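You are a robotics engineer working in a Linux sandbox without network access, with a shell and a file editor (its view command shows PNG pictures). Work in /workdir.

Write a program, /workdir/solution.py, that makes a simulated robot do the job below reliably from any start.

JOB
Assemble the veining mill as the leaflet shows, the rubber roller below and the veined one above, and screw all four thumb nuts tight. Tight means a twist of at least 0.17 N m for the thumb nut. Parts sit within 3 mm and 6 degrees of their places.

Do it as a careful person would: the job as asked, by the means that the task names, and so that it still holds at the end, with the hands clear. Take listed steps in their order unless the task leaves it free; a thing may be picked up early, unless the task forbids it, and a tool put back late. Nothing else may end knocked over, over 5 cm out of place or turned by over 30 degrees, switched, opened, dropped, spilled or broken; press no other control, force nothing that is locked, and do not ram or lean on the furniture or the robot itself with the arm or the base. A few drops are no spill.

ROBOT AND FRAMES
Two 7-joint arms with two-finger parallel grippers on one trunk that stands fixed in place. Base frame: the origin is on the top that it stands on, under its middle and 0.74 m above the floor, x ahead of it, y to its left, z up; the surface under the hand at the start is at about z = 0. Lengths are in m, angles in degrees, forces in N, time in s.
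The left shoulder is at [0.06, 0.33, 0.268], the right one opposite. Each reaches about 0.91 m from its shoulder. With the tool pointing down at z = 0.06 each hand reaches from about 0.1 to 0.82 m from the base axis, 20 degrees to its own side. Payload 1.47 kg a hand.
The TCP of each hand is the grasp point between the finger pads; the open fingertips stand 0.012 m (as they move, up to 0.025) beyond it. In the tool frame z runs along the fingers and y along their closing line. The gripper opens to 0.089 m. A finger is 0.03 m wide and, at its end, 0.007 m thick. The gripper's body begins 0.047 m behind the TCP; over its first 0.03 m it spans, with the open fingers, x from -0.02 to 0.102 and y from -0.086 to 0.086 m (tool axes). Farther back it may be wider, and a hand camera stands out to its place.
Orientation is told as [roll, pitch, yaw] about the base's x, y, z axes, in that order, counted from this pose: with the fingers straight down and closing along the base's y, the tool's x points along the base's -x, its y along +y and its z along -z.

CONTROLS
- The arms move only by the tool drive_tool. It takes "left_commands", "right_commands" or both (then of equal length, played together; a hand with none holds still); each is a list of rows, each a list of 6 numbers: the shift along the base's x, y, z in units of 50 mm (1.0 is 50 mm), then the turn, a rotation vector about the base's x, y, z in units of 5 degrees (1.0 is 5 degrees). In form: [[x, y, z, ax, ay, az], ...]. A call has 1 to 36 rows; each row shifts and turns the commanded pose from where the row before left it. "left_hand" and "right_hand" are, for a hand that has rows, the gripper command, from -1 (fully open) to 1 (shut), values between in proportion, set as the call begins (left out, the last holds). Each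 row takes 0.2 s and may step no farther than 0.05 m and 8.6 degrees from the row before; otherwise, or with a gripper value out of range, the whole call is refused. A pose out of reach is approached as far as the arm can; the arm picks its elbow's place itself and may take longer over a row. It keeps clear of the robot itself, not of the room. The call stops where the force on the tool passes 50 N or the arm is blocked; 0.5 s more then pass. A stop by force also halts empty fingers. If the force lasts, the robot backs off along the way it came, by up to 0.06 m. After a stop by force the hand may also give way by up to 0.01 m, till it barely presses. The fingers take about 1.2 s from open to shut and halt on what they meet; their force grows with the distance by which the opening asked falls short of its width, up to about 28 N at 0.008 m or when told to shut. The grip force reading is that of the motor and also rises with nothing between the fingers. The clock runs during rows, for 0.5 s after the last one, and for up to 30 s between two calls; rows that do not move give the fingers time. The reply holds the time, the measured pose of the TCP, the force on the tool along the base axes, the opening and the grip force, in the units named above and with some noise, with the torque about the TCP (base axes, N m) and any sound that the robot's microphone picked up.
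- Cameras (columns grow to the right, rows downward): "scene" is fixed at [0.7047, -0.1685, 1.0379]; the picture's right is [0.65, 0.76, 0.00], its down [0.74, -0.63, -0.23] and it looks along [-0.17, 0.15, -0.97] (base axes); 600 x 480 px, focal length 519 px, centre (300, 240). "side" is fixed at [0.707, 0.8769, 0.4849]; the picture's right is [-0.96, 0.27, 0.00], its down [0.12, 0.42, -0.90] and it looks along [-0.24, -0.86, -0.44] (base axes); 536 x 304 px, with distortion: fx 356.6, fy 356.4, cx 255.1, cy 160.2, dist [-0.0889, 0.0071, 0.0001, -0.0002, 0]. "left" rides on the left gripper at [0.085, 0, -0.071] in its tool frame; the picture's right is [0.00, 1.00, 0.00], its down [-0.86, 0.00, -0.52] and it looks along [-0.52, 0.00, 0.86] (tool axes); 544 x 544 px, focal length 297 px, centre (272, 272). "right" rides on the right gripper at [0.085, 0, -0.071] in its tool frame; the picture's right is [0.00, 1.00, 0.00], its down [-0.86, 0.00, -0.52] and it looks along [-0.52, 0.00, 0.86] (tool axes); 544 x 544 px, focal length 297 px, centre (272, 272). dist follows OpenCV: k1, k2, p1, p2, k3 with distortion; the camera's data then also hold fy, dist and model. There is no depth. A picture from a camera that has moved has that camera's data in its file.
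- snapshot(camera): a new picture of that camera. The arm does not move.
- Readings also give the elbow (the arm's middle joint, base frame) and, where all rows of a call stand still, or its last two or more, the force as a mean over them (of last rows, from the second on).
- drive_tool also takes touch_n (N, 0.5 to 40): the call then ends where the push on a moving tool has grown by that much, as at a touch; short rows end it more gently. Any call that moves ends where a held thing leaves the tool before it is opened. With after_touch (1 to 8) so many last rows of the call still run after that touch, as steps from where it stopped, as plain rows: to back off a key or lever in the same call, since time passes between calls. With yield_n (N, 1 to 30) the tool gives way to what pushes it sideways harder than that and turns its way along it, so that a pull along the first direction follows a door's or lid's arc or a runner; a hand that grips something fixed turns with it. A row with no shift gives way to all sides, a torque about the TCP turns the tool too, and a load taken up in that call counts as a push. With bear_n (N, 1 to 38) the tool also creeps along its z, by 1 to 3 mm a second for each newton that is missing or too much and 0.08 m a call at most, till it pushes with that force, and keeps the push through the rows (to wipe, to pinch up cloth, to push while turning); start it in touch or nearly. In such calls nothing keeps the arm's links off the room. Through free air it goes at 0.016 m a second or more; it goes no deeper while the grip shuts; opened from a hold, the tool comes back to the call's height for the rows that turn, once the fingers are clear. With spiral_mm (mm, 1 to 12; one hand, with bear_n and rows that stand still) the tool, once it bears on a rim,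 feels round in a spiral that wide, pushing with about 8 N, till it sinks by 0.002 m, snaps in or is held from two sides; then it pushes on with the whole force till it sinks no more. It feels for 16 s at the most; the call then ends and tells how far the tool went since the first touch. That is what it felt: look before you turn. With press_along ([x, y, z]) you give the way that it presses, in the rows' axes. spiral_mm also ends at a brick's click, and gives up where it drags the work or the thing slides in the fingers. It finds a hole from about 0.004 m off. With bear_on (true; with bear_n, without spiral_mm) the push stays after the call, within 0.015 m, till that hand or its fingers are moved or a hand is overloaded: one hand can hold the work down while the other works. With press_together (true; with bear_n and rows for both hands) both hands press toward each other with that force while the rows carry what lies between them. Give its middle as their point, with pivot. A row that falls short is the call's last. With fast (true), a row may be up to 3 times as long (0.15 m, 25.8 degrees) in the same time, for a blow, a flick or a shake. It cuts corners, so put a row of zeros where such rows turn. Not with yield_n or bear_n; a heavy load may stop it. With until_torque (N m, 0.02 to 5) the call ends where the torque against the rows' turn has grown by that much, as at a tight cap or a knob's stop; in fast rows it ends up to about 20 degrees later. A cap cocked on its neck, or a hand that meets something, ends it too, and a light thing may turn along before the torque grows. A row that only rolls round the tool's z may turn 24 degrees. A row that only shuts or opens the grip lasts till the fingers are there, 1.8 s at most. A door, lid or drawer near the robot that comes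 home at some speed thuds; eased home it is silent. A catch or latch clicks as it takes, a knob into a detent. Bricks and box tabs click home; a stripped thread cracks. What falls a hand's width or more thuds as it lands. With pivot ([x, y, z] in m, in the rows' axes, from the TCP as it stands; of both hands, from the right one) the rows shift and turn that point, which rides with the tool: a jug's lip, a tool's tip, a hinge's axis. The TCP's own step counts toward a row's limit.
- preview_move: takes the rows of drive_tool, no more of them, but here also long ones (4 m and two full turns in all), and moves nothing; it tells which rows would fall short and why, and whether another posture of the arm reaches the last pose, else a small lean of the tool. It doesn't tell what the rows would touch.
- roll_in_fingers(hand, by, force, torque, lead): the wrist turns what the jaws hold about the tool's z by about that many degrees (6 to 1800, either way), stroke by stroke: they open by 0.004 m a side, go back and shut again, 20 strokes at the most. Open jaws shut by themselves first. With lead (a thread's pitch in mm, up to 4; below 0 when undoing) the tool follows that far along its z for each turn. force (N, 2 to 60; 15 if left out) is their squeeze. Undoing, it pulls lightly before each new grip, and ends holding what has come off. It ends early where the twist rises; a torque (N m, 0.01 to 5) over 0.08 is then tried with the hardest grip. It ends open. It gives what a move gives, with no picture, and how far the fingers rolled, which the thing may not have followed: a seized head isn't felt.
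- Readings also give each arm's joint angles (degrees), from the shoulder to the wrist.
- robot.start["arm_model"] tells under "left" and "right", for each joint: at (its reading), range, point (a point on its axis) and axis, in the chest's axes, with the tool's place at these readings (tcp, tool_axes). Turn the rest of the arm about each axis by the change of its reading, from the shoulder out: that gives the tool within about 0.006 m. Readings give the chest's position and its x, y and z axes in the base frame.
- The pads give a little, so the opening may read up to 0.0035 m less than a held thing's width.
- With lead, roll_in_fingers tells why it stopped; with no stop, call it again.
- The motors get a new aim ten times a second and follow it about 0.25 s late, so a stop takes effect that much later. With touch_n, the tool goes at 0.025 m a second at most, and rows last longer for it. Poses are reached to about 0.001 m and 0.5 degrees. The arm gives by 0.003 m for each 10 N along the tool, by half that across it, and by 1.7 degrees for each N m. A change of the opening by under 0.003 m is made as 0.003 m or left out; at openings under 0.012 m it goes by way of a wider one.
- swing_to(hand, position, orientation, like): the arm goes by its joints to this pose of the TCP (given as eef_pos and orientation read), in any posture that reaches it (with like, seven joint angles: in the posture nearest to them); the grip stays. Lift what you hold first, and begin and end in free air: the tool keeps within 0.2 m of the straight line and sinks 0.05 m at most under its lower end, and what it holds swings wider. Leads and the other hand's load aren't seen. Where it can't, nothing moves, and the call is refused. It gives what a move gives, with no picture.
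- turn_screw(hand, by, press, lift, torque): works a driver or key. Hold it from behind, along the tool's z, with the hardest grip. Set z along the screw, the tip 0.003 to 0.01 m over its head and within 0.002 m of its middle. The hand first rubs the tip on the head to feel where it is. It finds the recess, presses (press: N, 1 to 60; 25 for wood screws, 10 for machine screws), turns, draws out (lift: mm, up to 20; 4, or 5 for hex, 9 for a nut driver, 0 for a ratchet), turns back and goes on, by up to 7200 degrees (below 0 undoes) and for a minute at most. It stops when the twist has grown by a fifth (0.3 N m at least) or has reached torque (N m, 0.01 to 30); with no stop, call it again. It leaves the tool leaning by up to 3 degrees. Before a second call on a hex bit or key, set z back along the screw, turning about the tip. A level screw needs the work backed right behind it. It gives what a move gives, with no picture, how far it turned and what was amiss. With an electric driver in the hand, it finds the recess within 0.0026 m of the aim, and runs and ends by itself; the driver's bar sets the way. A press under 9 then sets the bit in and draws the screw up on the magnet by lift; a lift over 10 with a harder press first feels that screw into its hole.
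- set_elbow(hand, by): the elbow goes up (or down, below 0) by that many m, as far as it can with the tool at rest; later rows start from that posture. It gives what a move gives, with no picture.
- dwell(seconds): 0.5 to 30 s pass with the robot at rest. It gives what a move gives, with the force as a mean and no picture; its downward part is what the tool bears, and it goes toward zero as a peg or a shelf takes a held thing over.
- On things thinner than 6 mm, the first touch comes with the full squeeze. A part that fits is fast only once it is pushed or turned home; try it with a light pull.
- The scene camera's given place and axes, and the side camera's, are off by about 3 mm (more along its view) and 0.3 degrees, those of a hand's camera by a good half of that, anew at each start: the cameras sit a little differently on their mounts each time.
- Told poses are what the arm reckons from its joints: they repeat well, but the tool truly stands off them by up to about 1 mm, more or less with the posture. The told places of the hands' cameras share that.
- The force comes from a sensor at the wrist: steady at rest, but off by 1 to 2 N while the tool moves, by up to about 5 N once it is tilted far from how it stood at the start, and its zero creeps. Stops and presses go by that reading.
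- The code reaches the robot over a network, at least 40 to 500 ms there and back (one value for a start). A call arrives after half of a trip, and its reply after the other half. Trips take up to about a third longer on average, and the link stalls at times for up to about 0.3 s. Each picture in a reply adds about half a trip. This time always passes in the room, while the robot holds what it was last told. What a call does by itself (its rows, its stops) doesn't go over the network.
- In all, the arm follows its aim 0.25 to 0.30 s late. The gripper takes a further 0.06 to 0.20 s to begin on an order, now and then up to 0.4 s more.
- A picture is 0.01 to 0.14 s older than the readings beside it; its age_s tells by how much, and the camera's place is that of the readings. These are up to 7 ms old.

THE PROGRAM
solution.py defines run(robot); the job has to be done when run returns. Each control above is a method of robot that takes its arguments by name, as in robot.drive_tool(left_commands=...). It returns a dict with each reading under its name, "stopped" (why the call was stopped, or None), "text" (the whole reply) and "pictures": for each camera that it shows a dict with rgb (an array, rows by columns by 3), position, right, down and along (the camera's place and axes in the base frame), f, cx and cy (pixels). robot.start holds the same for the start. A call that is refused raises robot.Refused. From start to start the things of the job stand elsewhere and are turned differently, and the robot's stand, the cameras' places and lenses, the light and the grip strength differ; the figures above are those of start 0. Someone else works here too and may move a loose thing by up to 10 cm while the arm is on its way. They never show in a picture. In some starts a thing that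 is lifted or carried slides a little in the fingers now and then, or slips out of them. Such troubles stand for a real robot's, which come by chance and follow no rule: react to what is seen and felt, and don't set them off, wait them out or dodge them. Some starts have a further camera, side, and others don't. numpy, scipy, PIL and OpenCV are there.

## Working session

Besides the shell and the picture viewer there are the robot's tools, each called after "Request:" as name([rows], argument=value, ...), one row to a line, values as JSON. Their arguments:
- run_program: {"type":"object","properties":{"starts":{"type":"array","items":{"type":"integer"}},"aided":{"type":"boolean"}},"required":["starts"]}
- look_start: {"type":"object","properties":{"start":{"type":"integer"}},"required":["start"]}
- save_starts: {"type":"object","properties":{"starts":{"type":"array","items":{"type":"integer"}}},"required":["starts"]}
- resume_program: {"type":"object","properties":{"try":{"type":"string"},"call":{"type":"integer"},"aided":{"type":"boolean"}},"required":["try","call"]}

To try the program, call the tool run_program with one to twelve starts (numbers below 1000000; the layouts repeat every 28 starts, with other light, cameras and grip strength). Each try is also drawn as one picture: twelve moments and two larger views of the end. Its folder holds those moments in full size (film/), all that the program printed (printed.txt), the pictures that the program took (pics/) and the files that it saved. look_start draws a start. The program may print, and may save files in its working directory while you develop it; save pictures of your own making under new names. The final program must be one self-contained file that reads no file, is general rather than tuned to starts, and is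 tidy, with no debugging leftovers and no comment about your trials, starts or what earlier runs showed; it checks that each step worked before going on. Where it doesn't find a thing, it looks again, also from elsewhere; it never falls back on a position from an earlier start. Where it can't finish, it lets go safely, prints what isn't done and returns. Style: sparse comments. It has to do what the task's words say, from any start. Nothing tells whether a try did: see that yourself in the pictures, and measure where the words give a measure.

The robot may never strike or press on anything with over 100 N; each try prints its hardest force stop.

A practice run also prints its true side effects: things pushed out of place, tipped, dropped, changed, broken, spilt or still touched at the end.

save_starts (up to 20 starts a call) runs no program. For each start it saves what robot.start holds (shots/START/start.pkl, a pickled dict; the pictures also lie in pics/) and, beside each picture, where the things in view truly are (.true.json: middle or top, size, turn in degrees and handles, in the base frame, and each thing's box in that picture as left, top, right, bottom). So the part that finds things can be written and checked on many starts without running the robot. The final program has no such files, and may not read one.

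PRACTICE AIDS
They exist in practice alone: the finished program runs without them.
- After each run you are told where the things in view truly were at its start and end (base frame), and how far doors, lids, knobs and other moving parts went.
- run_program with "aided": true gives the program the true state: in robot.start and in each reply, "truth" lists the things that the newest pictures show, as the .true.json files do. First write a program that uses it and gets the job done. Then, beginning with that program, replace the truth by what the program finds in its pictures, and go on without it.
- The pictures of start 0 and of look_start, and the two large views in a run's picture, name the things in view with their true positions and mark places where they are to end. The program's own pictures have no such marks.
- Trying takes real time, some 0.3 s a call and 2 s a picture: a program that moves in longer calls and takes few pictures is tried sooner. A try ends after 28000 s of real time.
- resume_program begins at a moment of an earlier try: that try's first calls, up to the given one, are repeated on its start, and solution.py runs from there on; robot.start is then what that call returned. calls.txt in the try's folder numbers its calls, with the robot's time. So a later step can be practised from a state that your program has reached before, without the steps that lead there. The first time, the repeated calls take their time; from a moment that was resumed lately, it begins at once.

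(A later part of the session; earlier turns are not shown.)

```bash
cd /workdir && cat src/f_find.py
```

```text
# ---------------------------------------------------------------- finding things

class Part:
    def __init__(self, kind, pose, score=1.0):
        self.kind, self.pose, self.score = kind, pose, score
        self.seated = self.inspected = False

    @property
    def centre(self):
        return apply(self.pose, self.kind.shape.mid)

    @property
    def upright(self):
        """Of the poses that look the same, the one whose top is highest."""
        if self.kind.spin is X:
            return self.pose @ turn(X, np.degrees(np.arctan2(-self.pose[2, 1], self.pose[2, 2])))
        return max((self.pose @ S for S in self.kind.alike), key=lambda T: round(T[2, 2], 3))

    @property
    def tilt(self):
        return angle(self.upright[:3, 2], Z)

    def solids(self):
        return [(self.pose, b) for b in self.kind.shape.solids]


def outline_mask(view, solids, grow):
    """The pixels that these blocks cover."""
    mask, camera = np.zeros(view.size[::-1], np.uint8), inv(view.pose)
    for T, block in solids:
        P = apply(T, block.skin(0.05) if block.half.max() > 0.1 else block.corners())
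        P = P[apply(camera, P)[:, 2] > 0.01]
        if len(P) > 2:
            cv2.fillConvexPoly(mask, cv2.convexHull(np.round(view.project(P)).astype(np.int32)), 1)
    return cv2.dilate(mask, np.ones((2 * grow + 1,) * 2, np.uint8)) > 0


def peaks(heat, size, least):
    """The cells that are highest within this many cells, best first."""
    cells = np.argwhere((heat == ndimage.maximum_filter(heat, 2 * size + 1)) & (heat > least))
    return cells[np.argsort(-heat[tuple(cells.T)])]


def clearest(views, point, count):
    """The views that show a place best, from different sides."""
    left = [v for v in views if v.sees(point[None], border=15)[0]]
    chosen = []
    while left and len(chosen) < count:
        chosen.append(min(left, key=lambda v: np.linalg.norm(v.eye - point) + sum(
            0.1 * ramp(angle(v.eye - point, c.eye - point), 35, 0) for c in chosen)))
        left.remove(chosen[-1])
    return chosen


def find_mill(views):
    """The frame's pose, with y toward the robot and the leaflet; None if it is in no view."""
    grid = lattice(np.arange(0.15, 0.8, 0.004), np.arange(-0.5, 0.5, 0.004), [BOARD_HEIGHT + 0.013])
    tries = []
    for view in views:
        seen = view.sees(grid)
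        if seen.sum() < 1000:
            continue
        tones = sample(view.tones, view.project(grid).reshape(-1, 250, 2))
        heat = paint("green", tones - np.median(tones.reshape(-1, 3)[seen], 0)) * seen.reshape(-1, 250)
        heat = ndimage.uniform_filter(heat, 37)
        for i, j in peaks(heat, 30, 0.3)[:2]:
            for yaw, aside in itertools.product(range(0, 180, 10), (-0.012, 0, 0.012)):
                pose = shift(*grid[i * 250 + j, :2], BOARD_HEIGHT) @ turn(Z, yaw) @ shift(aside, 0, 0)
                tries.append(fit(FRAME, pose, [view], (9, 5, 2), LEVEL))
    pose, score = max(tries, key=lambda t: t[1], default=(None, 0))
    if score < 0.3:
        return None
    return pose if pose[:3, 1] @ pose[:3, 3] < 0 else pose @ turn(Z, 180)


CELL = 0.0025
PLAN_X, PLAN_Y = np.arange(-0.55, 0.55, CELL), np.arange(-0.245, 0.28, CELL)
LEVEL = ((0.02, 0.02, 1e-5), (1e-5, 1e-5, 0.3))


class Scene:
    """The mill with its board, and the parts as they were last seen."""

    def __init__(self, mill):
        self.mill, self.parts, self.wood = mill, [], None

    def furniture(self):
        return [(self.mill, b) for b in FRAME.solids + STANDS] + [(self.mill @ LEAFLET_POSE, LEAFLET)]

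    def solids(self, but=None):
        return self.furniture() + [s for p in self.parts if p is not but for s in p.solids()]

    def inland(self, P):
        """How far points lie within the board's edge."""
        return (BOARD.half - np.abs(apply(inv(self.mill), P) - BOARD.mid))[..., :2].min(-1)

    def study(self, view):
        """Adds the tone of the wood to a view, and where it shows more than bare table or glare."""
        if hasattr(view, "wood"):
            return
        ground = view.ground(lattice(*(np.arange(n) for n in view.size[::-1]))[:, ::-1], BOARD_HEIGHT)
        ground = ground.reshape(*view.size[::-1], 3)
        inland = self.inland(ground)
        view.covered = outline_mask(view, self.furniture() + view.screens, 2)
        wood = view.tones[(inland > 0.005) & ~view.covered]
        if len(wood) > 8000 or self.wood is None:
            self.wood = np.median(wood[::7], 0) if len(wood) > 100 else np.median(view.tones, (0, 1))
        view.wood = self.wood
        light = sample(cv2.blur(view.tones[..., 0], (3, 3)), view.project(self.plan(0)))
        relief = np.min([np.abs(light - np.array([ndimage.median_filter(row, 65) for row in light])),
                         np.abs(light - np.array([ndimage.median_filter(row, 65) for row in light.T]).T)], 0)
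        cells = (apply(inv(self.mill), ground)[..., 1::-1] - (PLAN_Y[0], PLAN_X[0])) / CELL
        contrast = np.linalg.norm(cv2.morphologyEx(view.tones, cv2.MORPH_GRADIENT, np.ones((3, 3))), axis=2)
        near_edge = ramp(cv2.dilate(cv2.blur(contrast, (3, 3)) * (inland > 0.006), np.ones((21, 21))), 0.05, 0.12)
        view.unusual = np.where(inland > 0.002, 0.3 + 0.7 * near_edge, ramp(sample(relief, cells), 0.03, 0.1)).astype(np.float32)

    def plan(self, height):
        """A grid over the board and the table round it."""
        return apply(self.mill, lattice(PLAN_X, PLAN_Y, [height])).reshape(len(PLAN_X), -1, 3)

    def candidates(self, kind, views):
        """Places where the views show the kind's colour and nothing known accounts for it."""
        grid = self.plan(0.7 * (0.03 if kind.spin is X else kind.shape.hi[2]))
        total, weights = np.zeros((2, *grid.shape[:2]))
        for view in views:
            self.study(view)
            free = ~(view.covered | outline_mask(view, [s for p in self.parts for s in p.solids()], 2))
            free[:3], free[-3:], free[:, :3], free[:, -3:] = False, False, False, False
            uv, sight = view.project(grid), view.eye - grid
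            weight = sample(free.astype(np.float32), uv) * sight[..., 2] ** 2 / (sight ** 2).sum(-1) ** 2
            match = paint(kind.colour, sample(view.tones, uv) - view.wood)
            total += weight * match * (sample(view.unusual, uv) if kind.colour in GREYS else 1)
            weights += weight
        half = (kind.shape.solids[0].half if kind.spin is X else (kind.shape.hi - kind.shape.lo) / 2)[:2] / CELL
        share, heat = (total / (weights + 1)).astype(np.float32), 0
        for yaw in range(0, 180, 15):
            out = (np.abs(lattice(*[np.arange(-24, 25)] * 2) @ turn(Z, yaw)[:2, :2]) - half).max(1).reshape(49, 49)
            inner, rim = ramp(out, 0.5, -0.5), (out > 2) & (out < 5)
            heat = np.maximum(heat, cv2.filter2D(share, -1, inner / inner.sum() - 0.5 * rim / rim.sum()))
        return [grid[i, j] for i, j in peaks(ndimage.gaussian_filter(heat, 1), int(half.mean()), 0.1)]

    def heights(self, places):
        """How far over the board the mill stands at these places."""
        columns = places[:, None] * (1, 1, 0) + np.outer(np.arange(0.16, 0, -0.002), Z)
        solids = [(self.mill, b) for b in FRAME.solids + [BOARD]] + [s for p in self.parts if p.seated for s in p.solids()]
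        hit = np.min([b.distance(apply(inv(T), columns)) for T, b in solids], 0) < 0.0015
        return columns[0, hit.argmax(1), 2] - BOARD_HEIGHT

    def perches(self, kind, views):
        """Places on the mill itself where the views show the kind's colour."""
        grid = apply(self.mill, lattice(np.arange(-0.1, 0.101, 0.004), np.arange(-0.068, 0.069, 0.004), [0.4 * kind.shape.reach]))
        grid[:, 2] += self.heights(grid)
        seen = np.array([view.sees(grid, self.solids()) for view in views])
        match = np.array([paint(kind.colour, sample(view.tones, view.project(grid)[None])[0] - view.wood) for view in views])
        heat = ndimage.gaussian_filter(((match * seen).sum(0) / (seen.sum(0) + 1)).reshape(51, -1), 1.5)
        return [grid.reshape(51, -1, 3)[i, j] for i, j in peaks(heat, 2, 0.25)]

    def rate(self, kind, pose, views, edges):
        """Lowers the edges' score where the part's own colour is missing."""
        shares = []
        for view in views:
            P = apply(pose, 0.9 * kind.rough.skin + 0.1 * kind.rough.mid)
            if kind.spin is X:
                P = P[np.abs(kind.rough.skin[:, 0]) < 0.04]
            P = P[view.sees(P, self.screens(pose, kind))]
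            if len(P):
                shares.append(paint(kind.colour, sample(view.tones, view.project(P)[None])[0] - view.wood))
        share = np.concatenate(shares).mean() if shares else 0
        return edges - 0.4 * ramp(share, 0.75, 0.1)

    def screens(self, pose, kind):
        centre = apply(pose, kind.shape.mid)
        others = [p for p in self.parts if p.kind is not kind or np.linalg.norm(p.centre - centre) > 0.012]
        return [s for p in others for s in p.solids()] + self.furniture()

    def overlap(self, part):
        """How deep a part would reach into the board or into the known parts."""
        P, solids = apply(part.pose, part.kind.rough.skin), [s for p in self.parts for s in p.solids()] + [(self.mill, BOARD)]
        return -min(block.distance(apply(inv(T), P)).min() for T, block in solids)

    def on_frame(self, place):
        return (np.abs(apply(inv(self.mill), place)) < FRAME.hi)[:2].all()

    def clutter(self, but):
        """The height of the tallest loose part or stand."""
        solids = [s for p in self.parts if p is not but and not p.seated for s in p.solids()]
        return max(apply(T, b.corners())[:, 2].max() for T, b in solids + [(self.mill, b) for b in STANDS])

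    def rest(self, kind, R, place):
        """The part in this orientation, let down at this place."""
        pose = shift(*place[:2], 0) @ R @ shift(-kind.shape.mid * (kind.spin is not X))
        P = apply(pose, kind.shape.hull)
        return shift(0, 0, (np.where(self.inland(P) > 0.002, BOARD_HEIGHT, 0) - P[:, 2]).max()) @ pose

    def settle(self, kind, pose, views, reaches=(4, 2, 2), slack=(0.01, 0.3), axes=np.eye(3)):
        for view in views:
            self.study(view)
        pose, edges = fit(kind.shape, pose, views, reaches, slack, self.screens(pose, kind), axes)
        return Part(kind, pose, self.rate(kind, pose, views, edges))

    def search(self, kind, place, views, thorough):
        """The best fit of a part near this place: upright, or if thorough also leaning, lying or further off."""
        views = clearest(views, place, 4)
        if not views:
            return Part(kind, shift(place), 0.0)
        reach = int(np.clip(views[0].f * 0.2 * kind.shape.reach / np.linalg.norm(views[0].eye - place), 4, 9))
        screens = self.screens(shift(place), kind)
        seeds = [self.rest(kind, R, place) for R in orientations(kind, thorough)]
        if thorough:
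            seeds += [self.rest(kind, R, place + 0.33 * kind.shape.reach * turn(Z, way)[:3, 0])
                      for R in orientations(kind, False) for way in range(0, 360, 60)]
        if self.on_frame(place):
            seeds = [lift(pose, self.heights(place[None])[0]) for pose in seeds]
        tries = [fit(kind.rough, pose, views[:3], (reach, reach // 2 + 1), ((0.01, 0.01, 0.003), 0.25), screens) for pose in seeds]
        tries.sort(key=lambda t: -t[1])
        size = kind.shape.hi - kind.shape.lo
        if size.max() > 2 * np.median(size):
            slides = [shift(s * MM * np.eye(3)[size.argmax()]) for s in (-24, -16, -8, 8, 16, 24)]
            slides += [about(kind.shape.mid, turn(Z, a)) for a in (-8, 8)]
            tries += [fit(kind.rough, pose @ S, views[:3], (reach, 3), (0.01, 0.25), screens) for pose, _ in tries[:4] for S in slides]
            tries.sort(key=lambda t: -t[1])
        parts = [self.settle(kind, pose, views) for pose, _ in tries[:6]]
        best, body = max(parts, key=lambda p: p.score), max(kind.shape.solids, key=lambda b: b.half.prod())
        parts.append(self.settle(kind, best.pose @ about(body.mid, turn(Y, 180)), views))
        for part in parts:
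            part.score -= 0.3 * ramp(self.overlap(part), 0.002, 0.005) + 0.02 * (part.tilt > 120)
        return max(parts, key=lambda p: p.score)

    def level(self, part):
        """Sets a part that stands clear of the board's edge exactly upright; says whether it does."""
        inland = self.inland(part.centre)
        if part.kind.spin is X or part.tilt > 12 or -part.kind.shape.reach < inland < 0.008 and part.tilt > 3:
            return False
        R = align(part.upright[:3, 2], Z) @ part.upright
        R[:3, 3] = 0
        pose = self.rest(part.kind, R, part.centre)
        if abs(apply(pose, part.kind.shape.mid)[2] - part.centre[2]) > 0.004:
            return False
        part.pose = pose
        return True

    def find(self, kind, views, count):
        """Adds up to this many parts of a kind that the views show."""
        def best(least):
            kept = []
            for part in sorted(found, key=lambda p: -p.score):
                if part.score > least and all(np.linalg.norm(p.centre - part.centre) > 0.012 for p in self.parts + kept):
                    kept.append(part)
            return kept[:count]

        places, found = self.candidates(kind, views)[:count + 8] if count else [], []
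        for place in places:
            if len(found) <= count + 1 or len(best(GOOD)) < count:
                found.append(self.search(kind, place, views, False))
        for k, (place, part) in enumerate(zip(places[:count + 4], found)):
            if part.score < GOOD and len(best(GOOD)) < count or part.score > FAIR and self.inland(place) < kind.shape.reach / 2:
                found[k] = max(part, self.search(kind, place, views, True), key=lambda p: p.score)
        added = best(FAIR)
        self.parts += added
        return added


GOOD, FAIR = 0.4, 0.25


@functools.cache
def orientations(kind, toppled):
    """Ways for a part to stand, or to lean and lie, without those that look the same."""
    ups = [Z]
    if toppled:
        ups = [u for u in lattice((-1, 0, 1), (-1, 0, 1), (-1, 0, 1)) if u.any()]
        ups += [(np.cos(a) * 0.42, np.sin(a) * 0.42, 1) for a in np.arange(8) * np.pi / 4]
    kept, marks = [], np.zeros((0, 3, 3))
    for up, yaw in itertools.product(ups, range(0, 360, 18 if kind.spin is not X else 9)):
        R = turn(Z, yaw) @ align(np.array(up, float), Z)
        if kind.spin is X and abs(R[2, 0]) > 0.1:
            continue
        axes = np.eye(3) if kind.spin is None else np.tile(kind.spin, (3, 1))
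        forms = [axes @ (R @ S)[:3, :3].T for S in kind.alike]
        if not len(marks) or min(np.linalg.norm(marks - f, axis=2).max(1).min() for f in forms) > (0.1 if kind.spin is X else 0.28):
            kept.append(R)
            marks = np.concatenate([marks, forms[:1]])
    return kept
```

```bash
cd /workdir && cat src/g_plan.py
```

```text
# ---------------------------------------------------------------- planning grips

class Obstacles:
    def __init__(self, solids):
        self.solids = [(inv(T), b) for T, b in solids]
        self.mids = np.array([apply(T, b.mid) for T, b in solids])
        self.halves = np.array([np.abs(T[:3, :3]) @ b.half for T, b in solids])

    def gap(self, P, enough=0.006):
        """How far the points stay from the table and the solids."""
        gap = min(enough, P[:, 2].min())
        lo, hi = P.min(0), P.max(0)
        for k in np.flatnonzero((np.abs(self.mids - (lo + hi) / 2) < self.halves + (hi - lo) / 2 + enough).all(1)):
            if gap > 0:
                U, block = self.solids[k]
                gap = min(gap, block.distance(apply(U, P)).min())
        return gap

    def hand_gap(self, tool, width, enough=0.006, spare=0.0):
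        """How far the hand stays from them, with so much to spare behind the fingers."""
        fingers, body = hand_skin(round(width / MM))
        gap = self.gap(apply(tool, fingers), enough)
        return gap if gap <= 0 else min(gap, self.gap(apply(tool, body), enough + spare) - spare)


Grip = collections.namedtuple("Grip", "pose width lean cost")
Plan = collections.namedtuple("Plan", "arm tool opening held width goal cost")


@functools.cache
def grips(kind):
    """Tool poses in the part's axes at which the pads cover enough of a face."""
    found, usual = [], None
    for number, (degrees, width, half, low, high) in enumerate(kind.faces):
        face = lattice(np.linspace(-half, half, 15), [0], np.linspace(low, high, 15))
        area, middle = half * (high - low), np.array([0, 0, (low + high) / 2])
        asides = np.array([0, -4, 4, -8, 8, -12, 12] + [-17, 17, -23, 23] * int(half > 0.03)) * MM
        for lean in sorted([*range(-180, 180, 10), -5, 5], key=abs):
            R = shift(middle) @ turn(Y, lean) @ DOWN
            P = apply(inv(R), face)
            for deeper, aside in itertools.product(np.array([0, -1.5, 1.5, -3, 4, 8, 13, 20]) * MM, asides):
                tip = P[:, 2].min() + kind.depth + deeper
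                cover = ramp(np.minimum(0.015 - np.abs(P[:, 0] - aside), 0.0195 - np.abs(P[:, 2] - tip + 0.0195)), 0.001, 0.003)
                usual = usual or cover.mean() * area
                share = cover.mean() * area / usual
                if share > 0.55:
                    cost = 8 * max(0, 1 - share) + (aside / 0.008) ** 2 + abs(deeper) / 0.004 + number
                    pose = R @ shift(aside, 0, tip - tip_reach(width))
                    found += [Grip(turn(Z, degrees + flip) @ pose, width, lean if number == 0 else 180, cost) for flip in (0, 180)]
    return found


def endings(kind, rests, grip):
    """Ways to let a part go on a flat top so that it ends in one of the orientations: cost, turn and drop."""
    found, skin = [], np.vstack(hand_skin(round((grip.width + 2 * SLACK) / MM)))
    for R in rests:
        along = (R @ grip.pose)[:3, 2]
        lean = angle(along, -Z)
        for tilt in range(0, (kind.sway if len(rests) == 1 else 12) + 1, 12):
            if 0 <= lean - tilt < 66:
                T = turn(unit(np.cross(along, -Z)), tilt) @ R
                tool = T @ grip.pose
                drop = max(0, (kind.shape.hull @ T[2, :3]).min() + 0.0015 - (skin @ tool[2, :3]).min() - tool[2, 3])
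                if drop < 0.004:
                    found.append((((lean - tilt) / 35) ** 2 + tilt / 12 + drop / 0.0015, T, drop))
    return found


def spun(part):
    """The poses that the part may as well have."""
    kind = part.kind
    if kind.spin is X:
        return [part.upright @ turn(X, a) for a in (0, -15, 15)]
    poses = [part.upright]
    if len(kind.alike) > 2 and part.tilt > 60:
        poses.append(part.upright @ kind.alike[1])
    if kind.spin is None:
        return poses
    turns = (0, -12, 12) if 30 < part.tilt < 150 else range(0, 180, 15)
    return [T @ turn(Z, heading(T[2, :2]) + 90 + a) for T in poses for a in turns]


def righted(part, pose):
    """The pose as far toward level as the closing jaws will turn the part."""
    degrees = min(angle(pose[:3, 2], Z), 15)
    return about(part.centre, turn(unit(np.cross(pose[:3, 2], Z)), degrees)) @ pose


class Planner:
    """Finds where to take a part so that the hand is clear there and where it lets go."""

    def __init__(self, scene, arms, part, failed=()):
        self.scene, self.arms, self.part, self.kind, self.failed = scene, arms, part, part.kind, failed
        fixed = [(scene.mill, BOARD), (scene.mill, WALL)] + [(shift(a.shoulder * (1, 1, 0)), rod(70, (0, 340))) for a in arms]
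        self.others = Obstacles(scene.solids(but=part) + fixed)
        self.itself = Obstacles(part.solids())

    def reachable(self, arm, tool):
        joints = arm.posture(tool)
        if joints is None or arm.posture(lift(tool, HOVER)) is None or arm.above(tool, TRAVEL) is None:
            return False
        points = arm.chain(joints)[0]
        links = np.vstack([np.linspace(a, b, 8) for a, b in zip(points[3:], points[4:])])
        return np.abs(links[:, 1] - arm.shoulder[1]).max() < ACROSS and self.others.gap(links, 0.06) > 0.055

    def opening(self, tool, width):
        """The opening for the way down and what its tightness costs, or None."""
        gap = self.others.hand_gap(tool, width + 0.003, spare=SPARE)
        if gap < 0.001:
            return None
        way = [shift(way_out(tool) * h) @ tool for h in (0, 0.008, 0.018, 0.03, HOVER)]
        way += [lift(way[-1], h) for h in (0.025, 0.05, 0.08)]
        options = []
        for extra, cost in ((0.016, 0), (0.01, 1), (0.006, 3)):
            wide = min(width + extra, OPEN)
            gaps = list(itertools.takewhile(lambda g: g > 0.001, (self.others.hand_gap(T, wide, spare=SPARE) for T in way)))
            if len(gaps) == len(way) and self.itself.hand_gap(tool, wide) > 0.001:
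                tight = ramp(np.array([gap, *gaps[:3], min(gaps[3:])]), np.array([0.0024, 0.0024, 0.005, 0.005, 0.005]), 0.001)
                options.append((cost + 3 * tight @ tight, wide))
                if options[-1][0] < cost + 1:
                    break
        return min(options, default=None)

    def release(self, seat, held, width):
        """The lowest tool pose over the seat at which the hand may open, or None."""
        margin = min(0.0015, (width - 0.0162) / 2)

        def clear(fall):
            return all(self.others.hand_gap(lift(tool, fall), w, 0.002) > margin for w in (width + 2 * SLACK, width))

        tool, low, high = seat @ inv(held), 0, self.kind.fall
        if clear(low):
            return tool
        if not clear(high):
            return None
        while high - low > 0.0008:
            low, high = (low, (low + high) / 2) if clear((low + high) / 2) else ((low + high) / 2, high)
        return lift(tool, high)

    def seatings(self, seat):
        """The part's poses in this seat."""
        turns = (0, 90, 180, 270) if self.kind is NUT else (0,) if self.kind is VEINED else (0, 180)
        return [self.scene.mill @ seat @ turn(Z, a) for a in turns]

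    def into(self, seat):
        """A grip from which the part goes straight into the mill."""
        def goal(arm, grip, tool):
            options = []
            for k, pose in enumerate(self.seatings(seat)):
                key = (id(grip), k)
                if key not in known:
                    known[key] = self.release(pose, inv(grip.pose), grip.width)
                if known[key] is not None and self.reachable(arm, known[key]):
                    roll = arm.posture(known[key])[6]
                    extra = (known[key] - pose @ grip.pose)[2, 3] / 0.004 + abs(roll - arm.posture(tool)[6]) / 400
                    options.append((extra + 2 * ramp(abs(roll), 120, 170), k, known[key]))
            return min(options, default=None)

        known = {}
        return self.best(spun(self.part), lambda grip: abs(grip.lean) / 8 if abs(grip.lean) <= 20 else None, goal)

    def aside(self, rests):
        """A grip from which the part can be put on a free place of the board in one of these orientations."""
        def cost(grip):
            return min((option[0] for option in endings(self.kind, rests, grip)), default=None)

        def goal(arm, grip, tool):
            tool = self.free_place(arm, endings(self.kind, rests, grip), grip, tool)
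            return None if tool is None else (0, 0, tool)

        poses = spun(self.part)
        plan = self.best(poses, cost, goal)
        if plan is None and 5 < self.part.tilt < 60:
            plan = self.best([righted(self.part, T) for T in poses], cost, goal)
        return plan

    def places(self):
        """Places on the board, the roomy and near ones first."""
        places = apply(self.scene.mill, lattice(np.arange(-0.36, 0.37, 0.02), np.arange(-0.16, 0.09, 0.02), [0.015]))
        room = np.min([b.distance(apply(inv(T), places)) for T, b in self.scene.solids(but=self.part)], 0)
        room = np.minimum(room, self.scene.inland(places)) - self.kind.shape.reach
        cramped = ramp(np.min([np.linalg.norm((places - a.shoulder)[:, :2], axis=1) for a in self.arms], 0), 0.36, 0.26)
        return places[np.argsort(np.linalg.norm(places - self.part.centre, axis=1) - 8 * np.minimum(room, 0.045) + 0.2 * cramped)[:25]]

    def free_place(self, arm, endings, grip, tool):
        """The tool pose at which to put the held part down, away from everything; if it lies, with its top ahead."""
        for (_, R, drop), place in itertools.product(sorted(endings, key=lambda e: e[0]), self.places):
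            facing = heading(tool[:3, 1]) - heading((R @ grip.pose)[:3, 1]) if abs(R[2, 2]) > 0.5 else -heading(R[:3, 2])
            for yaw in sorted(range(-180, 180, 30), key=abs):
                pose = lift(self.scene.rest(self.kind, turn(Z, facing + yaw) @ R, place), drop)
                goal, wide = pose @ grip.pose, grip.width + 2 * SLACK
                if (self.others.gap(apply(lift(pose, 0.008), self.kind.shape.skin)) > 0.005
                        and self.others.hand_gap(goal, wide) > 0.0005
                        and all(self.others.hand_gap(lift(goal, h), wide, spare=SPARE) > 0.005 for h in (0.01, 0.04, 0.08))
                        and self.reachable(arm, goal)):
                    return goal
        return None

    def route(self, plan, pose):
        """Legs, each a height and an end, that take the held part over a pose: low across the board, high only at the mill."""
        arm, mill, shape = plan.arm, self.scene.mill, self.kind.shape
        load = np.vstack([apply(plan.held, shape.skin), *hand_skin(round(plan.width / MM))])
        below = -min((load @ T[2, :3]).min() for T in (arm.aim, pose))
        low, high = self.scene.clutter(but=self.part) + 0.025 + below, mill[2, 3] + 0.155 + max(0.03, below)
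        here, goal = (apply(T @ plan.held, shape.mid) * (1, 1, 0) for T in (arm.aim, pose))
        ends, over, first = [goal], [(high, arm.above(pose, high))], arm.above(arm.aim, low)
        if self.scene.on_frame(goal):
            room = FRAME.hi + np.ptp(apply(inv(mill) @ pose @ plan.held, shape.hull), axis=0) / 2 + 0.035
            ways = np.array([turn(Z, a)[:3, 0] for a in range(-195, 16, 15)])
            ring = apply(mill, room * ways / np.abs(ways).max(1, keepdims=True)) * (1, 1, 0)
            ends = sorted([*ring, here], key=lambda P: np.linalg.norm(P - goal))
            ends = itertools.takewhile(lambda P: np.linalg.norm(P - here) > 0.03, ends)
        for end in ends if first is not None and arm.aim[2, 3] < low else ():
            last = arm.above(lift(shift(end - goal) @ pose, low - pose[2, 3]), low)
            if last is not None and all(self.others.gap(apply(T, load), 0.02) > 0.018 for T in arm.ways(first, last)):
                return [(low, last)] + over * (end is not goal)
        return over

    def risk(self, tool):
        """What it costs that the hand leans, or comes as it did in a try that failed."""
        repeats = sum(np.dot(apart(tool, T), (1 / 0.015, 1 / 25)) < 1 for T in self.failed)
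        return (angle(tool[:3, 2], -Z) / 35) ** 2 + 5 * abs(tool[2, 1]) + 4 * repeats

    def best(self, poses, extra, goal):
        """The cheapest grip on the part in one of these poses; extra prices a grip's use and goal finds its place to let go."""
        options = []
        for grip in grips(self.kind):
            tools = [T @ grip.pose for T in poses if T[2, :3] @ grip.pose[:3, 2] < -0.4]
            more = extra(grip) if tools else None
            if more is not None:
                options += [(grip.cost + more + self.risk(T), T, grip) for T in tools]
        options.sort(key=lambda o: o[0])
        plan, patience = None, 30
        for cost, tool, grip in options:
            if plan and (cost > plan.cost - 0.5 or patience < 0):
                break
            fingers = self.opening(tool, grip.width)
            if fingers is None or plan and cost + fingers[0] > plan.cost:
                continue
            patience -= plan is not None
            for far, arm in enumerate(self.arms):
                end = goal(arm, grip, tool) if self.reachable(arm, tool) else None
                if end is not None:
                    total = cost + fingers[0] + end[0] + 4 * far + 2 * ramp(abs(arm.posture(tool)[6]), 130, 170)
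                    if plan is None or total < plan.cost:
                        plan = Plan(arm, tool, fingers[1], inv(grip.pose), grip.width, end[2], total)
                    break
        return plan


def way_out(tool):
    """The steepest way up that keeps a part between the fingers."""
    return unit(Z - tool[2, 1] * tool[:3, 1])


UPRIGHT, UPSIDE_DOWN = [np.eye(4)], [turn(X, 180)]
ON_A_SIDE = [turn(axis, a) for axis in (X, Y) for a in (90, -90)]
HOVER, SLACK, SPARE = 0.045, 0.003, 0.004
ACROSS = 0.52  # how far an arm works to the side of its shoulder
WALL = Block((-700, -560), 700, (0, 800))
```

```bash
cd /workdir && cat src/h_job.py; cat devtail.py quick.py
```

```text
# ---------------------------------------------------------------- the job

class Trouble(Exception):
    """A step did not work out; the part is looked for again and the step repeated."""


def camera_over(place, yaw=180, lean=8):
    T = tool_pose(np.zeros(3), yaw, lean)
    return shift(place - (T @ CAMERA)[:3, 3]) @ T


class Job:
    def __init__(self, robot):
        self.robot, self.latest = robot, dict(robot.start)
        self.left, self.right = self.arms = [Arm(robot, name, self.latest) for name in ("left", "right")]
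        self.scene, self.load, self.parked, self.failed = None, None, set(), []
        self.surveys = self.slack_nuts = 0

    # ------------------------------------------------ getting about

    def nearer(self, place):
        return self.arms if place[1] > -0.04 else self.arms[::-1]

    def rise(self, arm, height, **options):
        if arm.aim[2, 3] < height - 0.005:
            top = arm.above(arm.aim, height)
            way = [lift(arm.aim, min(HOVER, height - arm.aim[2, 3])), lift(arm.aim, height - arm.aim[2, 3]) if top is None else top]
            return arm.go(*way, **options)
        return None

    def swing(self, arm, pose):
        if pose is None:
            raise Trouble("a pose is out of reach")
        self.rise(arm, TRAVEL)
        return arm.swing(pose)

    def park(self, arm):
        if arm not in self.parked:
            if self.swing(arm, tool_pose([0.37, arm.shoulder[1] * (1.2 if arm is self.left else 1), 0.32], 180)):
                raise Trouble("an arm could not get out of the way")
            self.parked.add(arm)

    def pace(self, pose):
        """A hand that leans comes down slowly and stops at a touch."""
        return {"pace": 0.005, "touch_n": 10} if angle(pose[:3, 2], -Z) > 25 else {}

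    def reach(self, arm, pose, width=None):
        """Takes the empty hand to a pose by way of free air."""
        self.park(self.arms[arm is self.left])
        self.parked.discard(arm)
        stopped = self.swing(arm, arm.above(pose, TRAVEL))
        if not stopped and (pose[2, 3] < TRAVEL or width is not None):
            stopped = arm.go(pose, width=width, **self.pace(pose))
        if stopped or apart(arm.pose, pose)[0] > 0.008:
            log("reach", stopped, pp(arm.pose), pp(pose))
            raise Trouble("the arm did not get there")

    def carry(self, plan, pose):
        arm, legs = plan.arm, self.planner(self.load[0]).route(plan, pose)
        if legs[-1][1] is None:
            raise Trouble("a pose is out of reach")
        log("legs", [pp(T) for _, T in legs])
        if (any(self.rise(arm, height, pace=(0.01, 0.02)) or arm.swing(end) for height, end in legs)
                or apart(arm.aim, pose)[0] > 0.0005 and arm.go(pose, **self.pace(pose))):
            log("carry", self.latest["stopped"], pp(arm.pose), arm.width)
            raise Trouble("the arm was stopped on its way")

    def view_from(self, arm, pose):
        self.reach(arm, pose)
        return arm.look()

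    # ------------------------------------------------ looking

    def locate_mill(self):
        for arm in self.arms[::-1]:
            self.park(arm)
        mill = find_mill([View(self.left.call("snapshot", camera="scene")["pictures"]["scene"], [np.eye(4)])])
        for y in (0.0, 0.2, -0.2):
            if mill is None:
                mill = find_mill([self.view_from(self.nearer([0, y])[0], camera_over(np.array([0.55, y, 0.4])))])
        if mill is None:
            raise Trouble("the mill's frame is not to be seen")
        self.scene = Scene(mill)

    def survey(self):
        """Pictures of the whole board from both hands, each time from other places; the first set also measures the cameras."""
        views, mill, aside = [], self.scene.mill, (0, 0.04, -0.04)[self.surveys % 3]
        for arm, xs in ((self.right, (-0.35, -0.22, -0.08)), (self.left, (0.38, 0.22, 0.06))):
            places = [(x + aside, y, 0.29) for k, x in enumerate(xs) for y in (0, -0.18)[::(-1) ** k]]
            poses = [camera_over(apply(mill, np.array(place))) for place in places]
            own = [self.view_from(arm, pose) for pose in poses if arm.posture(pose) is not None]
            if not self.surveys:
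                own += [self.view_from(arm, tool_pose(apply(mill, 0.19 * Z), yaw)) for yaw in (90, 180, 270)]
                arm.mill, score = fit(FRAME, mill, own, (14, 10, 6, 4, 2, 2), LEVEL, mount_slack=(0.003, 0.005))
                log("calib", arm.name, pp(arm.mill), pp(arm.mount[0]), score)
                if score < FAIR:
                    raise Trouble("the frame does not look as the leaflet shows it")
                self.scene.mill = arm.mill
            views += own
        self.surveys += 1
        return views

    def take_stock(self):
        """Finds all loose parts anew, with a close look at the doubtful ones and wherever a missing one may be."""
        views = self.survey()
        self.scene.parts = [p for p in self.scene.parts if p.seated or p.inspected and self.scene.on_frame(p.centre)]
        for kind in SEARCH_ORDER:
            for part in self.scene.find(kind, views, self.missing(kind)):
                part.inspected = part.score > SURE and (self.scene.level(part) or kind.spin is X)
                log("found", kind.name, part.centre.round(4), round(part.tilt), round(part.score, 2), part.inspected)
        for part in [p for p in self.scene.parts if p.score < DOUBTFUL and not p.seated]:
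            self.verify(part)
        for kind in filter(self.missing, SEARCH_ORDER):
            for place in self.scene.perches(kind, views)[:3] + self.scene.candidates(kind, views)[:5]:
                if self.missing(kind):
                    self.inspect(kind, place, self.circle(place))

    def missing(self, kind):
        return len(kind.seats) - sum(p.kind is kind for p in self.scene.parts)

    def circle(self, place):
        """Pictures of a place from three sides."""
        views, obstacles = [], Obstacles(self.scene.solids())
        arm = self.nearer(place)[0]
        for yaw in (90, 180, 270):
            poses = (arm.above(tool_pose(place, yaw), z) for z in np.arange(0.11, 0.24, 0.02))
            pose = next((T for T in poses if T is not None and obstacles.hand_gap(T, OPEN, 0.03) > 0.025), None)
            if pose is None:
                continue
            if views and all(obstacles.hand_gap(between(arm.aim, pose, k / 6), OPEN, 0.03) > 0.02 for k in range(6)):
                arm.swing(pose)
            else:
                self.reach(arm, pose, OPEN)
            views.append(arm.look())
        return views

    def inspect(self, kind, place, views):
        """Searches close views of a place for a part there or near it; returns it, or None."""
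        part = self.scene.search(kind, place, views, True)
        if part.score < SURE:
            part = next(iter(self.scene.find(kind, views, 1)), None)
            if part is None:
                return None
            self.scene.parts.remove(part)
            if np.linalg.norm(part.centre - place) > 0.03:
                part = self.scene.search(kind, part.centre, self.circle(part.centre), True)
        log("inspect", kind.name, part.centre.round(4), round(part.tilt), round(part.score, 2))
        if part.score < FAIR or any(np.linalg.norm(p.centre - part.centre) < 0.012 for p in self.scene.parts):
            return None
        self.scene.level(part)
        part.inspected = True
        self.scene.parts.append(part)
        return part

    def verify(self, part):
        """The part with its pose known well, or None if it is not there."""
        if part.inspected:
            return part
        views = self.circle(part.centre)
        self.scene.parts.remove(part)
        return self.inspect(part.kind, part.centre, views)

    def loose(self, kind):
        """The loose parts of a kind with their poses known well; if one is missing, it searches everywhere again."""
        def verified():
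            return list(filter(None, map(self.verify, [p for p in self.scene.parts if p.kind is kind and not p.seated])))

        parts = verified()
        if not self.missing(kind):
            return parts
        self.take_stock()
        return verified()

    # ------------------------------------------------ handling

    def holds(self, plan):
        return -0.004 < plan.arm.width - plan.width < 0.0025

    def pick(self, part, plan):
        """Takes the part up, unless a closer look calls for another grip; returns its pose in the tool's axes."""
        arm, up, part.inspected = plan.arm, way_out(plan.tool), False
        self.reach(arm, shift(up * HOVER) @ plan.tool, plan.opening)
        view = arm.look()
        seen = self.scene.settle(part.kind, part.pose, [view], (8, 5, 3, 2), LEVEL)
        change = shift(seen.centre - part.centre) if part.kind.spin is Z and part.tilt < 5 else seen.pose @ inv(part.pose)
        log("hover", (seen.centre - part.centre).round(4), round(apart(change, np.eye(4))[1], 1), round(seen.score, 2), view=view, items=[seen])
        if seen.score < min(FAIR, 0.6 * part.score):
            raise Trouble("the part is not where it was")
        part.pose, tool = change @ part.pose, change @ plan.tool
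        if self.planner(part).others.hand_gap(tool, plan.opening) < 0.0004:
            part.inspected = True
            return None
        stopped = arm.go(shift(up * 0.025) @ tool, tool, pace=(0.005, 0.003), touch_n=7)
        if apart(arm.pose, tool)[0] > (0.002 if stopped else 0.004):
            log("touch", pp(inv(tool) @ arm.pose), arm.read("ft_force"))
            arm.go(shift(up * HOVER) @ tool)
            raise Trouble("the fingers met something")
        arm.grip(0)
        log("gripped", arm.width, arm.read("grasp_force"), pp(inv(tool) @ arm.pose), arm.read("ft_force"))
        if not self.holds(plan):
            arm.grip(plan.opening)
            arm.go(shift(up * HOVER) @ tool)
            raise Trouble("the fingers missed the part")
        self.load = part, plan, tool
        return shift((inv(arm.pose) @ tool)[:3, 3] * (1, 0, 1)) @ plan.held

    def check_hold(self, part, plan, held):
        """Looks whether the part has slid down or turned between the pads; returns its pose in the tool's axes, and the view."""
        if not self.holds(plan):
            raise Trouble("the part slipped out")
        view = plan.arm.look()
        view.screens = hand_screens(view.tool, plan.width + 0.004)
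        kind, across, down = part.kind, view.tool[:3, 1], -way_out(view.tool)
        axes, part.pose = np.array([np.cross(across, down), across, down]).T, view.tool @ held
        pads, tries = apply(view.tool, (tip_reach(plan.width) - 0.005) * Z), []
        for drop, (degrees, play) in itertools.product((0, 0.003, 0.006), [(0, 0.0002)] + [(a, 0.1) for a in (0, -5, 5, -12, 12)]):
            pose = shift(down * drop) @ about(pads, turn(across, degrees)) @ part.pose
            seen = self.scene.settle(kind, pose, [view], (6, 4, 2, 2), ((0.00003, 0.001, 0.003), (0.002, play, 0.002)), axes)
            slid, turned = abs((seen.centre - part.centre) @ down), apart(seen.pose, part.pose)[1]
            if play < 0.01 or turned > 3.5 or kind.spin is X:
                tries.append((seen.score - 12 * slid - 0.004 * turned - 0.08 * (play > 0.01 and kind.spin is not X), seen))
        seen = max(tries, key=lambda t: t[0])[1]
        moved, sight = (seen.centre - part.centre) @ axes, (seen.centre - view.eye) @ axes
        log("in hand", pp(inv(view.tool) @ seen.pose @ inv(held))[3:], (moved * 1e3).round(2), round(seen.score, 2), view=view, items=[seen])
        if seen.score > FAIR:
            # One picture cannot tell a slight slide from a slight offset across it.
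            part.pose = seen.pose if moved[2] > 0.0018 else shift(
                axes @ (-0.5 * np.clip(sight[0] / sight[2], -1, 1) * moved[2], 0, -moved[2])) @ seen.pose
        return inv(view.tool) @ part.pose, view

    def frame_in(self, arm, view):
        """The frame's pose as this view shows it."""
        screens = [s for p in self.scene.parts for s in p.solids()]
        mill, score = fit(FRAME, arm.mill, [view], (5, 3, 2), ((0.002, 0.002, 0.0003), (0.0005, 0.0005, 0.005)), screens)
        log("frame", pp(inv(arm.mill) @ mill), round(score, 2))
        return mill if score > FAIR else arm.mill

    def let_go(self, arm):
        self.load = None
        arm.grip(arm.width + 2 * SLACK + 0.001)
        arm.go(lift(arm.aim, 0.05))

    def stand(self, part, plan, held, goal):
        """Sets the held part down with the tool near this pose."""
        arm = plan.arm
        self.carry(plan, lift(goal, 0.03))
        held, _ = self.check_hold(part, plan, held)
        tool = goal @ plan.held @ inv(held)
        if apart(tool, goal)[1] > 10:
            tool = goal
        stopped = arm.go(lift(tool, 0.006), lift(tool, -0.003), pace=(0.005, 0.0015), touch_n=4)
        log("stand", bool(stopped), pp(inv(tool) @ arm.pose), arm.read("ft_force"))
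        part.pose = arm.pose @ held
        self.let_go(arm)

    def put_back(self):
        """Frees the hand after a trouble: what it still holds goes back to where it came from."""
        if self.load:
            part, plan, tool = self.load
            try:
                if self.holds(plan):
                    self.stand(part, plan, plan.held, tool)
            except Trouble as trouble:
                log("trouble in put back", trouble)
            if self.load:
                part.pose = self.scene.rest(part.kind, np.eye(4), plan.arm.pose[:3, 3])
                self.let_go(plan.arm)

    def feed(self, plan, tool, entry, stop):
        """Lowers the held part along its guides till it is at this height over its seat, feeling for the way in."""
        arm = plan.arm

        def height():
            return arm.pose[2, 3] - tool[2, 3]

        arm.go(lift(tool, entry + 0.004), pace=0.005, still=1)
        log("lag", ((arm.pose - tool)[:2, 3] * 1e3).round(1))
        for tried, aside in enumerate(FEELING + np.r_[np.clip((tool - arm.pose)[:2, 3], -0.001, 0.001), 0]):
            line = shift(aside) @ tool
            arm.go(lift(line, min(height() + 0.003, entry + 0.004)), pace=0.005)
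            for _ in range(6):
                before, end = height(), stop if stop > 0.002 and plan.goal[2, 3] > tool[2, 3] + 0.002 else stop - 0.002
                legs = [(h, step) for h, step in ((entry - 0.006, 0.0015), (stop + 0.004, 0.004), (end, 0.0015)) if end <= h < before]
                stopped = arm.go(*(lift(line, h) for h, _ in legs), pace=[step for _, step in legs], touch_n=7)
                log("down", bool(stopped), "height", round(height() * 1e3, 1), "stop", round(stop * 1e3, 1), ((arm.pose - line)[:2, 3] * 1e3).round(1), ((arm.pose - tool)[:2, 3] * 1e3).round(1), arm.read("ft_force"))
                if not self.holds(plan):
                    raise Trouble("the part slipped out")
                if height() < stop + 0.0025 or tried > 2 and height() < min(stop + 0.005, entry - 0.006):
                    return
                if before - height() < 0.001:
                    break
                line = shift(*np.clip((arm.pose - line)[:2, 3], -0.001, 0.001), 0) @ line
                arm.go(lift(line, height() + 0.0005))
        raise Trouble("the part does not go in")

    def insert(self, part, plan, held, seat):
        arm, kind = plan.arm, part.kind
        target = plan.goal @ plan.held
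        fall = target[2, 3] - (self.scene.mill @ seat)[2, 3]
        place = inv(self.scene.mill) @ lift(target, -fall)
        self.carry(plan, lift(plan.goal, kind.entry + 0.012 - fall))
        held, view = self.check_hold(part, plan, held)
        tool = self.frame_in(arm, view) @ place @ inv(held)
        if apart(tool, lift(plan.goal, -fall))[1] > 12:
            raise Trouble("the part has turned in the fingers")
        self.feed(plan, tool, kind.entry, THREAD if kind is NUT else fall)
        if kind is NUT:
            off = self.fasten(arm, part, place, tool @ held)
        else:
            self.let_go(arm)
            off = self.check_seat(arm, part, place)
        if np.linalg.norm(off) > NEAR:
            part.inspected = True
            raise Trouble("the part is not in its place")
        part.seated = True

    def check_seat(self, arm, part, place):
        """Looks whether the part sits in its place; returns how far from there it shows."""
        kind, view, part.pose = part.kind, arm.look(), self.scene.mill @ place
        home = Part(kind, self.frame_in(arm, view) @ place)

        def at(height, views):
            part.pose = lift(home.pose, height)
            return self.scene.settle(kind, part.pose, views, (8, 5, 3, 2), ((0.0007, 0.0007, 0.005), 0.02))

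        def in_place(seen):
            return np.linalg.norm(seen.centre - home.centre) < NEAR

        seen = at(0, [view])
        log("seated", pp(inv(home.pose) @ seen.pose), round(seen.score, 2), view=view, items=[seen])
        if seen.score < FAIR or not in_place(seen):
            views = self.circle(home.centre)
            tries = [at(height, views) for height in np.arange(0, kind.entry + 0.01, 0.005)]
            seen = max(tries, key=lambda p: p.score + 0.1 * in_place(p))
            log("seated again", pp(inv(home.pose) @ seen.pose), [round(float(p.score), 2) for p in tries], view=views[0], items=[seen])
            if seen.score < FAIR:
                strays = self.scene.find(kind, views, 1)
                self.scene.parts = [p for p in self.scene.parts if p not in strays]
                seen = max(strays + [seen], key=lambda p: p.score)
        if seen.score < SURE or in_place(seen):
            part.pose = self.scene.mill @ place
            return np.zeros(3)
        part.pose = seen.pose
        return seen.centre - home.centre

    def fasten(self, arm, part, place, nut):
        """Screws a nut down till it has taken the torque and is seen on its bar; returns how far beside its stud it is."""
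        self.load, gap = None, THREAD
        arm.grip(NUT_OPEN)
        for again in range(3):
            if again:
                self.reach(arm, tool_pose(apply(nut, (NUT_GRIP + 0.05) * Z), 180), NUT_OPEN)
            tight = self.screw(arm, nut, gap)
            arm.grip(NUT_OPEN)
            arm.go(lift(arm.aim, 0.05))
            off = self.check_seat(arm, part, place)
            if np.linalg.norm(off[:2]) > NEAR or tight and off[2] < NEAR:
                return off
            gap = np.clip(off[2], 0, THREAD)
        self.slack_nuts += 1
        return np.zeros(3)

    def screw(self, arm, nut, gap):
        """Runs a nut down to this pose, half a turn at a time, and tightens it; says whether it took the torque."""
        def stroke(height, degrees, **options):
            arm.go(tool_pose(apply(nut, (NUT_GRIP + max(0, height)) * Z), heading(-arm.aim[:3, 0])))
            stopped = arm.roll(degrees, **options)
            log("stroke", round(height * 1e3, 1), options, stopped[:30], self.latest["fingers rolled"], ((arm.pose - nut)[:3, 3] * 1e3).round(1), arm.read("joint angles")[[0, 6]])
            return stopped

        strokes = (stroke(height, 180, lead=PITCH / MM, torque=SNUG) for height in np.arange(gap, -THREAD, -PITCH / 2))
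        if "twist" not in next(filter(None, strokes), ""):
            return False
        for _ in range(4):
            stroke(0, 70, torque=TIGHTEN)
            if "twist" in stroke(0, 70, torque=PROOF):
                return True
        return False

    # ------------------------------------------------ the steps

    def planner(self, part):
        return Planner(self.scene, self.nearer(part.centre), part, self.failed)

    def choose(self, kind, seat):
        """A part and a plan that seats it, or else one that brings that nearer; says which it is."""
        parts = self.loose(kind)
        strays = [p for p in parts if self.scene.on_frame(p.centre)]
        for part in strays or parts:
            direct = self.planner(part).into(seat)
            awkward = direct is None or angle(direct.tool[:3, 2], -Z) > 40
            plan = awkward and self.planner(part).aside(UPRIGHT) or direct
            log("plan", kind.name, bool(direct), plan and (plan.arm.name, round(float(plan.cost), 1), round(float(plan.opening), 3), pp(plan.tool), pp(inv(plan.held)), pp(plan.goal)))
            if plan:
                return part, plan, plan is direct
        for part in strays or parts:
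            near = [p for p in self.scene.parts if p is not part and not p.seated
                    and np.linalg.norm(p.centre - part.centre) < p.kind.shape.reach + kind.shape.reach + 0.025]
            near = [(p, UPRIGHT) for p in map(self.verify, near) if p]
            for other, rests in [(part, ON_A_SIDE)] * int(part.tilt > 100) + near + [(part, ON_A_SIDE), (part, UPSIDE_DOWN)]:
                plan = self.planner(other).aside(rests)
                log("detour", other.kind.name, len(rests), plan and (plan.arm.name, round(float(plan.cost), 1), pp(plan.tool), pp(inv(plan.held)), pp(plan.goal)))
                if plan:
                    return other, plan, False
            part.inspected = part in strays
        raise Trouble(f"there is no room to take the {kind.name}" if parts else f"no {kind.name} is to be seen")

    def install(self, kind, seat):
        reason, self.failed = "it could not be gripped", []
        for _ in range(16):
            plan = None
            try:
                part, plan, direct = self.choose(kind, seat)
                held = self.pick(part, plan)
                if held is not None and direct:
                    return self.insert(part, plan, held, seat)
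                if held is not None:
                    self.stand(part, plan, held, plan.goal)
            except (Trouble, self.robot.Refused) as trouble:
                log("trouble", trouble)
                reason = trouble
                self.put_back()
                self.failed += [plan.tool] if plan else []
        raise Trouble(f"a {kind.name} could not be fitted: {reason}")

    def assemble(self):
        self.locate_mill()
        self.take_stock()
        for kind in LEAFLET_ORDER:
            for seat in kind.seats:
                self.install(kind, seat)

    def withdraw(self):
        self.put_back()
        for arm in sorted(self.arms, key=lambda a: a.aim[2, 3]):
            self.park(arm)

    def undone(self):
        seated = [p.kind for p in self.scene.parts if p.seated] if self.scene else []
        open_steps = [f"{len(k.seats) - seated.count(k)} x {k.name} not fitted" for k in LEAFLET_ORDER if seated.count(k) < len(k.seats)]
        return open_steps + [f"{self.slack_nuts} x thumb nut not proved tight"] * bool(self.slack_nuts)


SEARCH_ORDER = [VEINED, RUBBER, FEED, MIDDLE, PAD, TOP, NUT, BOTTOM, BAR]
SURE, DOUBTFUL, NEAR = 0.38, 0.35, 0.003
THREAD, PITCH, NUT_GRIP, NUT_OPEN = 0.006, 0.001, 0.030, 0.035
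SNUG, TIGHTEN, PROOF = 0.12, 0.3, 0.21
FEELING = np.array([np.zeros(3)] + [r * turn(Z, a)[:3, 0] for r in (0.0012, 0.0024) for a in (0, 180, 90, 270, 45, 225, 135, 315)])


def run(robot):
    job = Job(robot)
    for stage in (job.assemble, job.withdraw):
        try:
            stage()
        except Exception as error:
            print("Stopped:", error)
    print("Not done: " + "; ".join(job.undone()) if job.undone() else "The mill is assembled and its four thumb nuts are tight.")


import pickle, traceback, time
np.set_printoptions(precision=4,suppress=True,linewidth=200)
def pp(T): return np.r_[T[:3,3]*1e3,Rotation.from_matrix(T[:3,:3]).as_euler('xyz',degrees=True)].round(1).tolist()
LOG=dict(n=0,calls=0,job=None,f=None,pics=[])
def log(*a,view=None,items=()):
    if LOG['f'] is None: LOG['f']=open('log.txt','w')
    tag=''
    if view is not None:
        LOG['n']+=1; tag=f"<o{LOG['n']:03d}>"; im=cv2.resize(view.rgb[:,:,::-1].copy(),None,fx=2,fy=2,interpolation=cv2.INTER_CUBIC)
        for p in items:
            P=apply(p.pose,p.kind.shape.outline(apply(inv(p.pose),view.eye))[0]); P=P[view.sees(P,LOG['job'].scene.screens(p.pose,p.kind))] if len(P) else P
            for q in view.project(P)*2+0.5: cv2.circle(im,(int(q[0]*8),int(q[1]*8)),6,(255,0,255),-1,cv2.LINE_AA,3)
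        c=np.clip(view.project(items[0].centre)*2,220,868).astype(int)
        cv2.imwrite(f"o{LOG['n']:03d}.jpg",im[c[1]-220:c[1]+220,c[0]-220:c[0]+220])
    print(f"{LOG['calls']:4d} {LOG['job'].latest.get('clock',0):6.1f}",*a,tag,file=LOG['f'],flush=True)
_call,_look=Arm.call,Arm.look
def call(self,control,**k):
    LOG['calls']+=1; r=_call(self,control,**k)
    if 'sound' in r['text'] or 'thud' in r['text'] or 'crack' in r['text']: log('SOUND',[l for l in r['text'].split('\n') if 'sound' in l or 'thud' in l or 'crack' in l])
    if r['stopped'] and 'as much as was asked' not in r['stopped'] and 'twist' not in r['stopped']: log('STOP',r['stopped'])
    return r
def look(self):
    v=_look(self); p=dict(self.latest['pictures'][self.name]); p['rgb']=cv2.imencode('.png',p['rgb'])[1]
    with open('views.pkl','ab') as f: pickle.dump(dict(call=LOG['calls'],hand=self.name,pic=p,tool=v.tool,width=self.width,mount=self.mount[0],truth=self.latest.get('truth')),f)
    return v
Arm.call,Arm.look=call,look
def state(job):
    return dict(mill=job.scene.mill,wood=job.scene.wood,parts=[(p.kind.name,p.pose,p.score,p.seated,p.inspected) for p in job.scene.parts],arms={a.name:(a.mount[0],a.mill,a.in_hand,a.aim,a in job.parked) for a in job.arms},calls=LOG['calls'])
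_install=Job.install
def install(self,kind,seat):
    with open('states.pkl','ab') as f: pickle.dump(state(self),f)
    log('=====',kind.name,(seat[:3,3]*1e3).round()); return _install(self,kind,seat)
Job.install=install
def restore(robot,folder,call):
    states=[]
    with open(f'/workdir/runs/{folder}/states.pkl','rb') as f:
        while True:
            try: states.append(pickle.load(f))
            except EOFError: break
    st=[s for s in states if s['calls']<=call][-1]
    robot.start['pictures']={n:robot.snapshot(camera=n)['pictures'][n] for n in('left','right')}
    job=LOG['job']=Job(robot); LOG['calls']=call+2
    job.scene=Scene(st['mill']); job.scene.wood=st['wood']; kinds={k.name:k for k in LEAFLET_ORDER}
    for n,pose,score,seated,inspected in st['parts']:
        p=Part(kinds[n],pose,score); p.seated,p.inspected=seated,inspected; job.scene.parts.append(p)
    for a in job.arms:
        a.mount[0],a.mill,a.in_hand,_,parked=st['arms'][a.name]
        if parked: job.parked.add(a)
    job.surveys=1
    return job
def carry_on(job):
    for kind in LEAFLET_ORDER:
        for seat in kind.seats[sum(p.seated and p.kind is kind for p in job.scene.parts):]: job.install(kind,seat)
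    for a in job.arms: job.park(a)
def main(robot):
    job=LOG['job']=Job(robot)
    try: job.assemble()
    finally: job.withdraw(); print('undone',job.undone()); log('END',job.undone(),time.process_time())
def run(robot):
    try: main(robot)
    except SystemExit: pass
    except Exception: log(traceback.format_exc()); print(traceback.format_exc()[-300:])
def _screw(self,arm,nut,gap):
    arm.go(tool_pose(apply(nut,(NUT_GRIP+gap)*Z),heading(-arm.aim[:3,0]))); arm.roll(100,lead=1.0,torque=0.12); return True
Job.screw=_screw
_cs=Job.check_seat
def _check(self,arm,part,place):
    return _cs(self,arm,part,lift(place,0.0057) if part.kind is NUT else place)
Job.check_seat=_check
```

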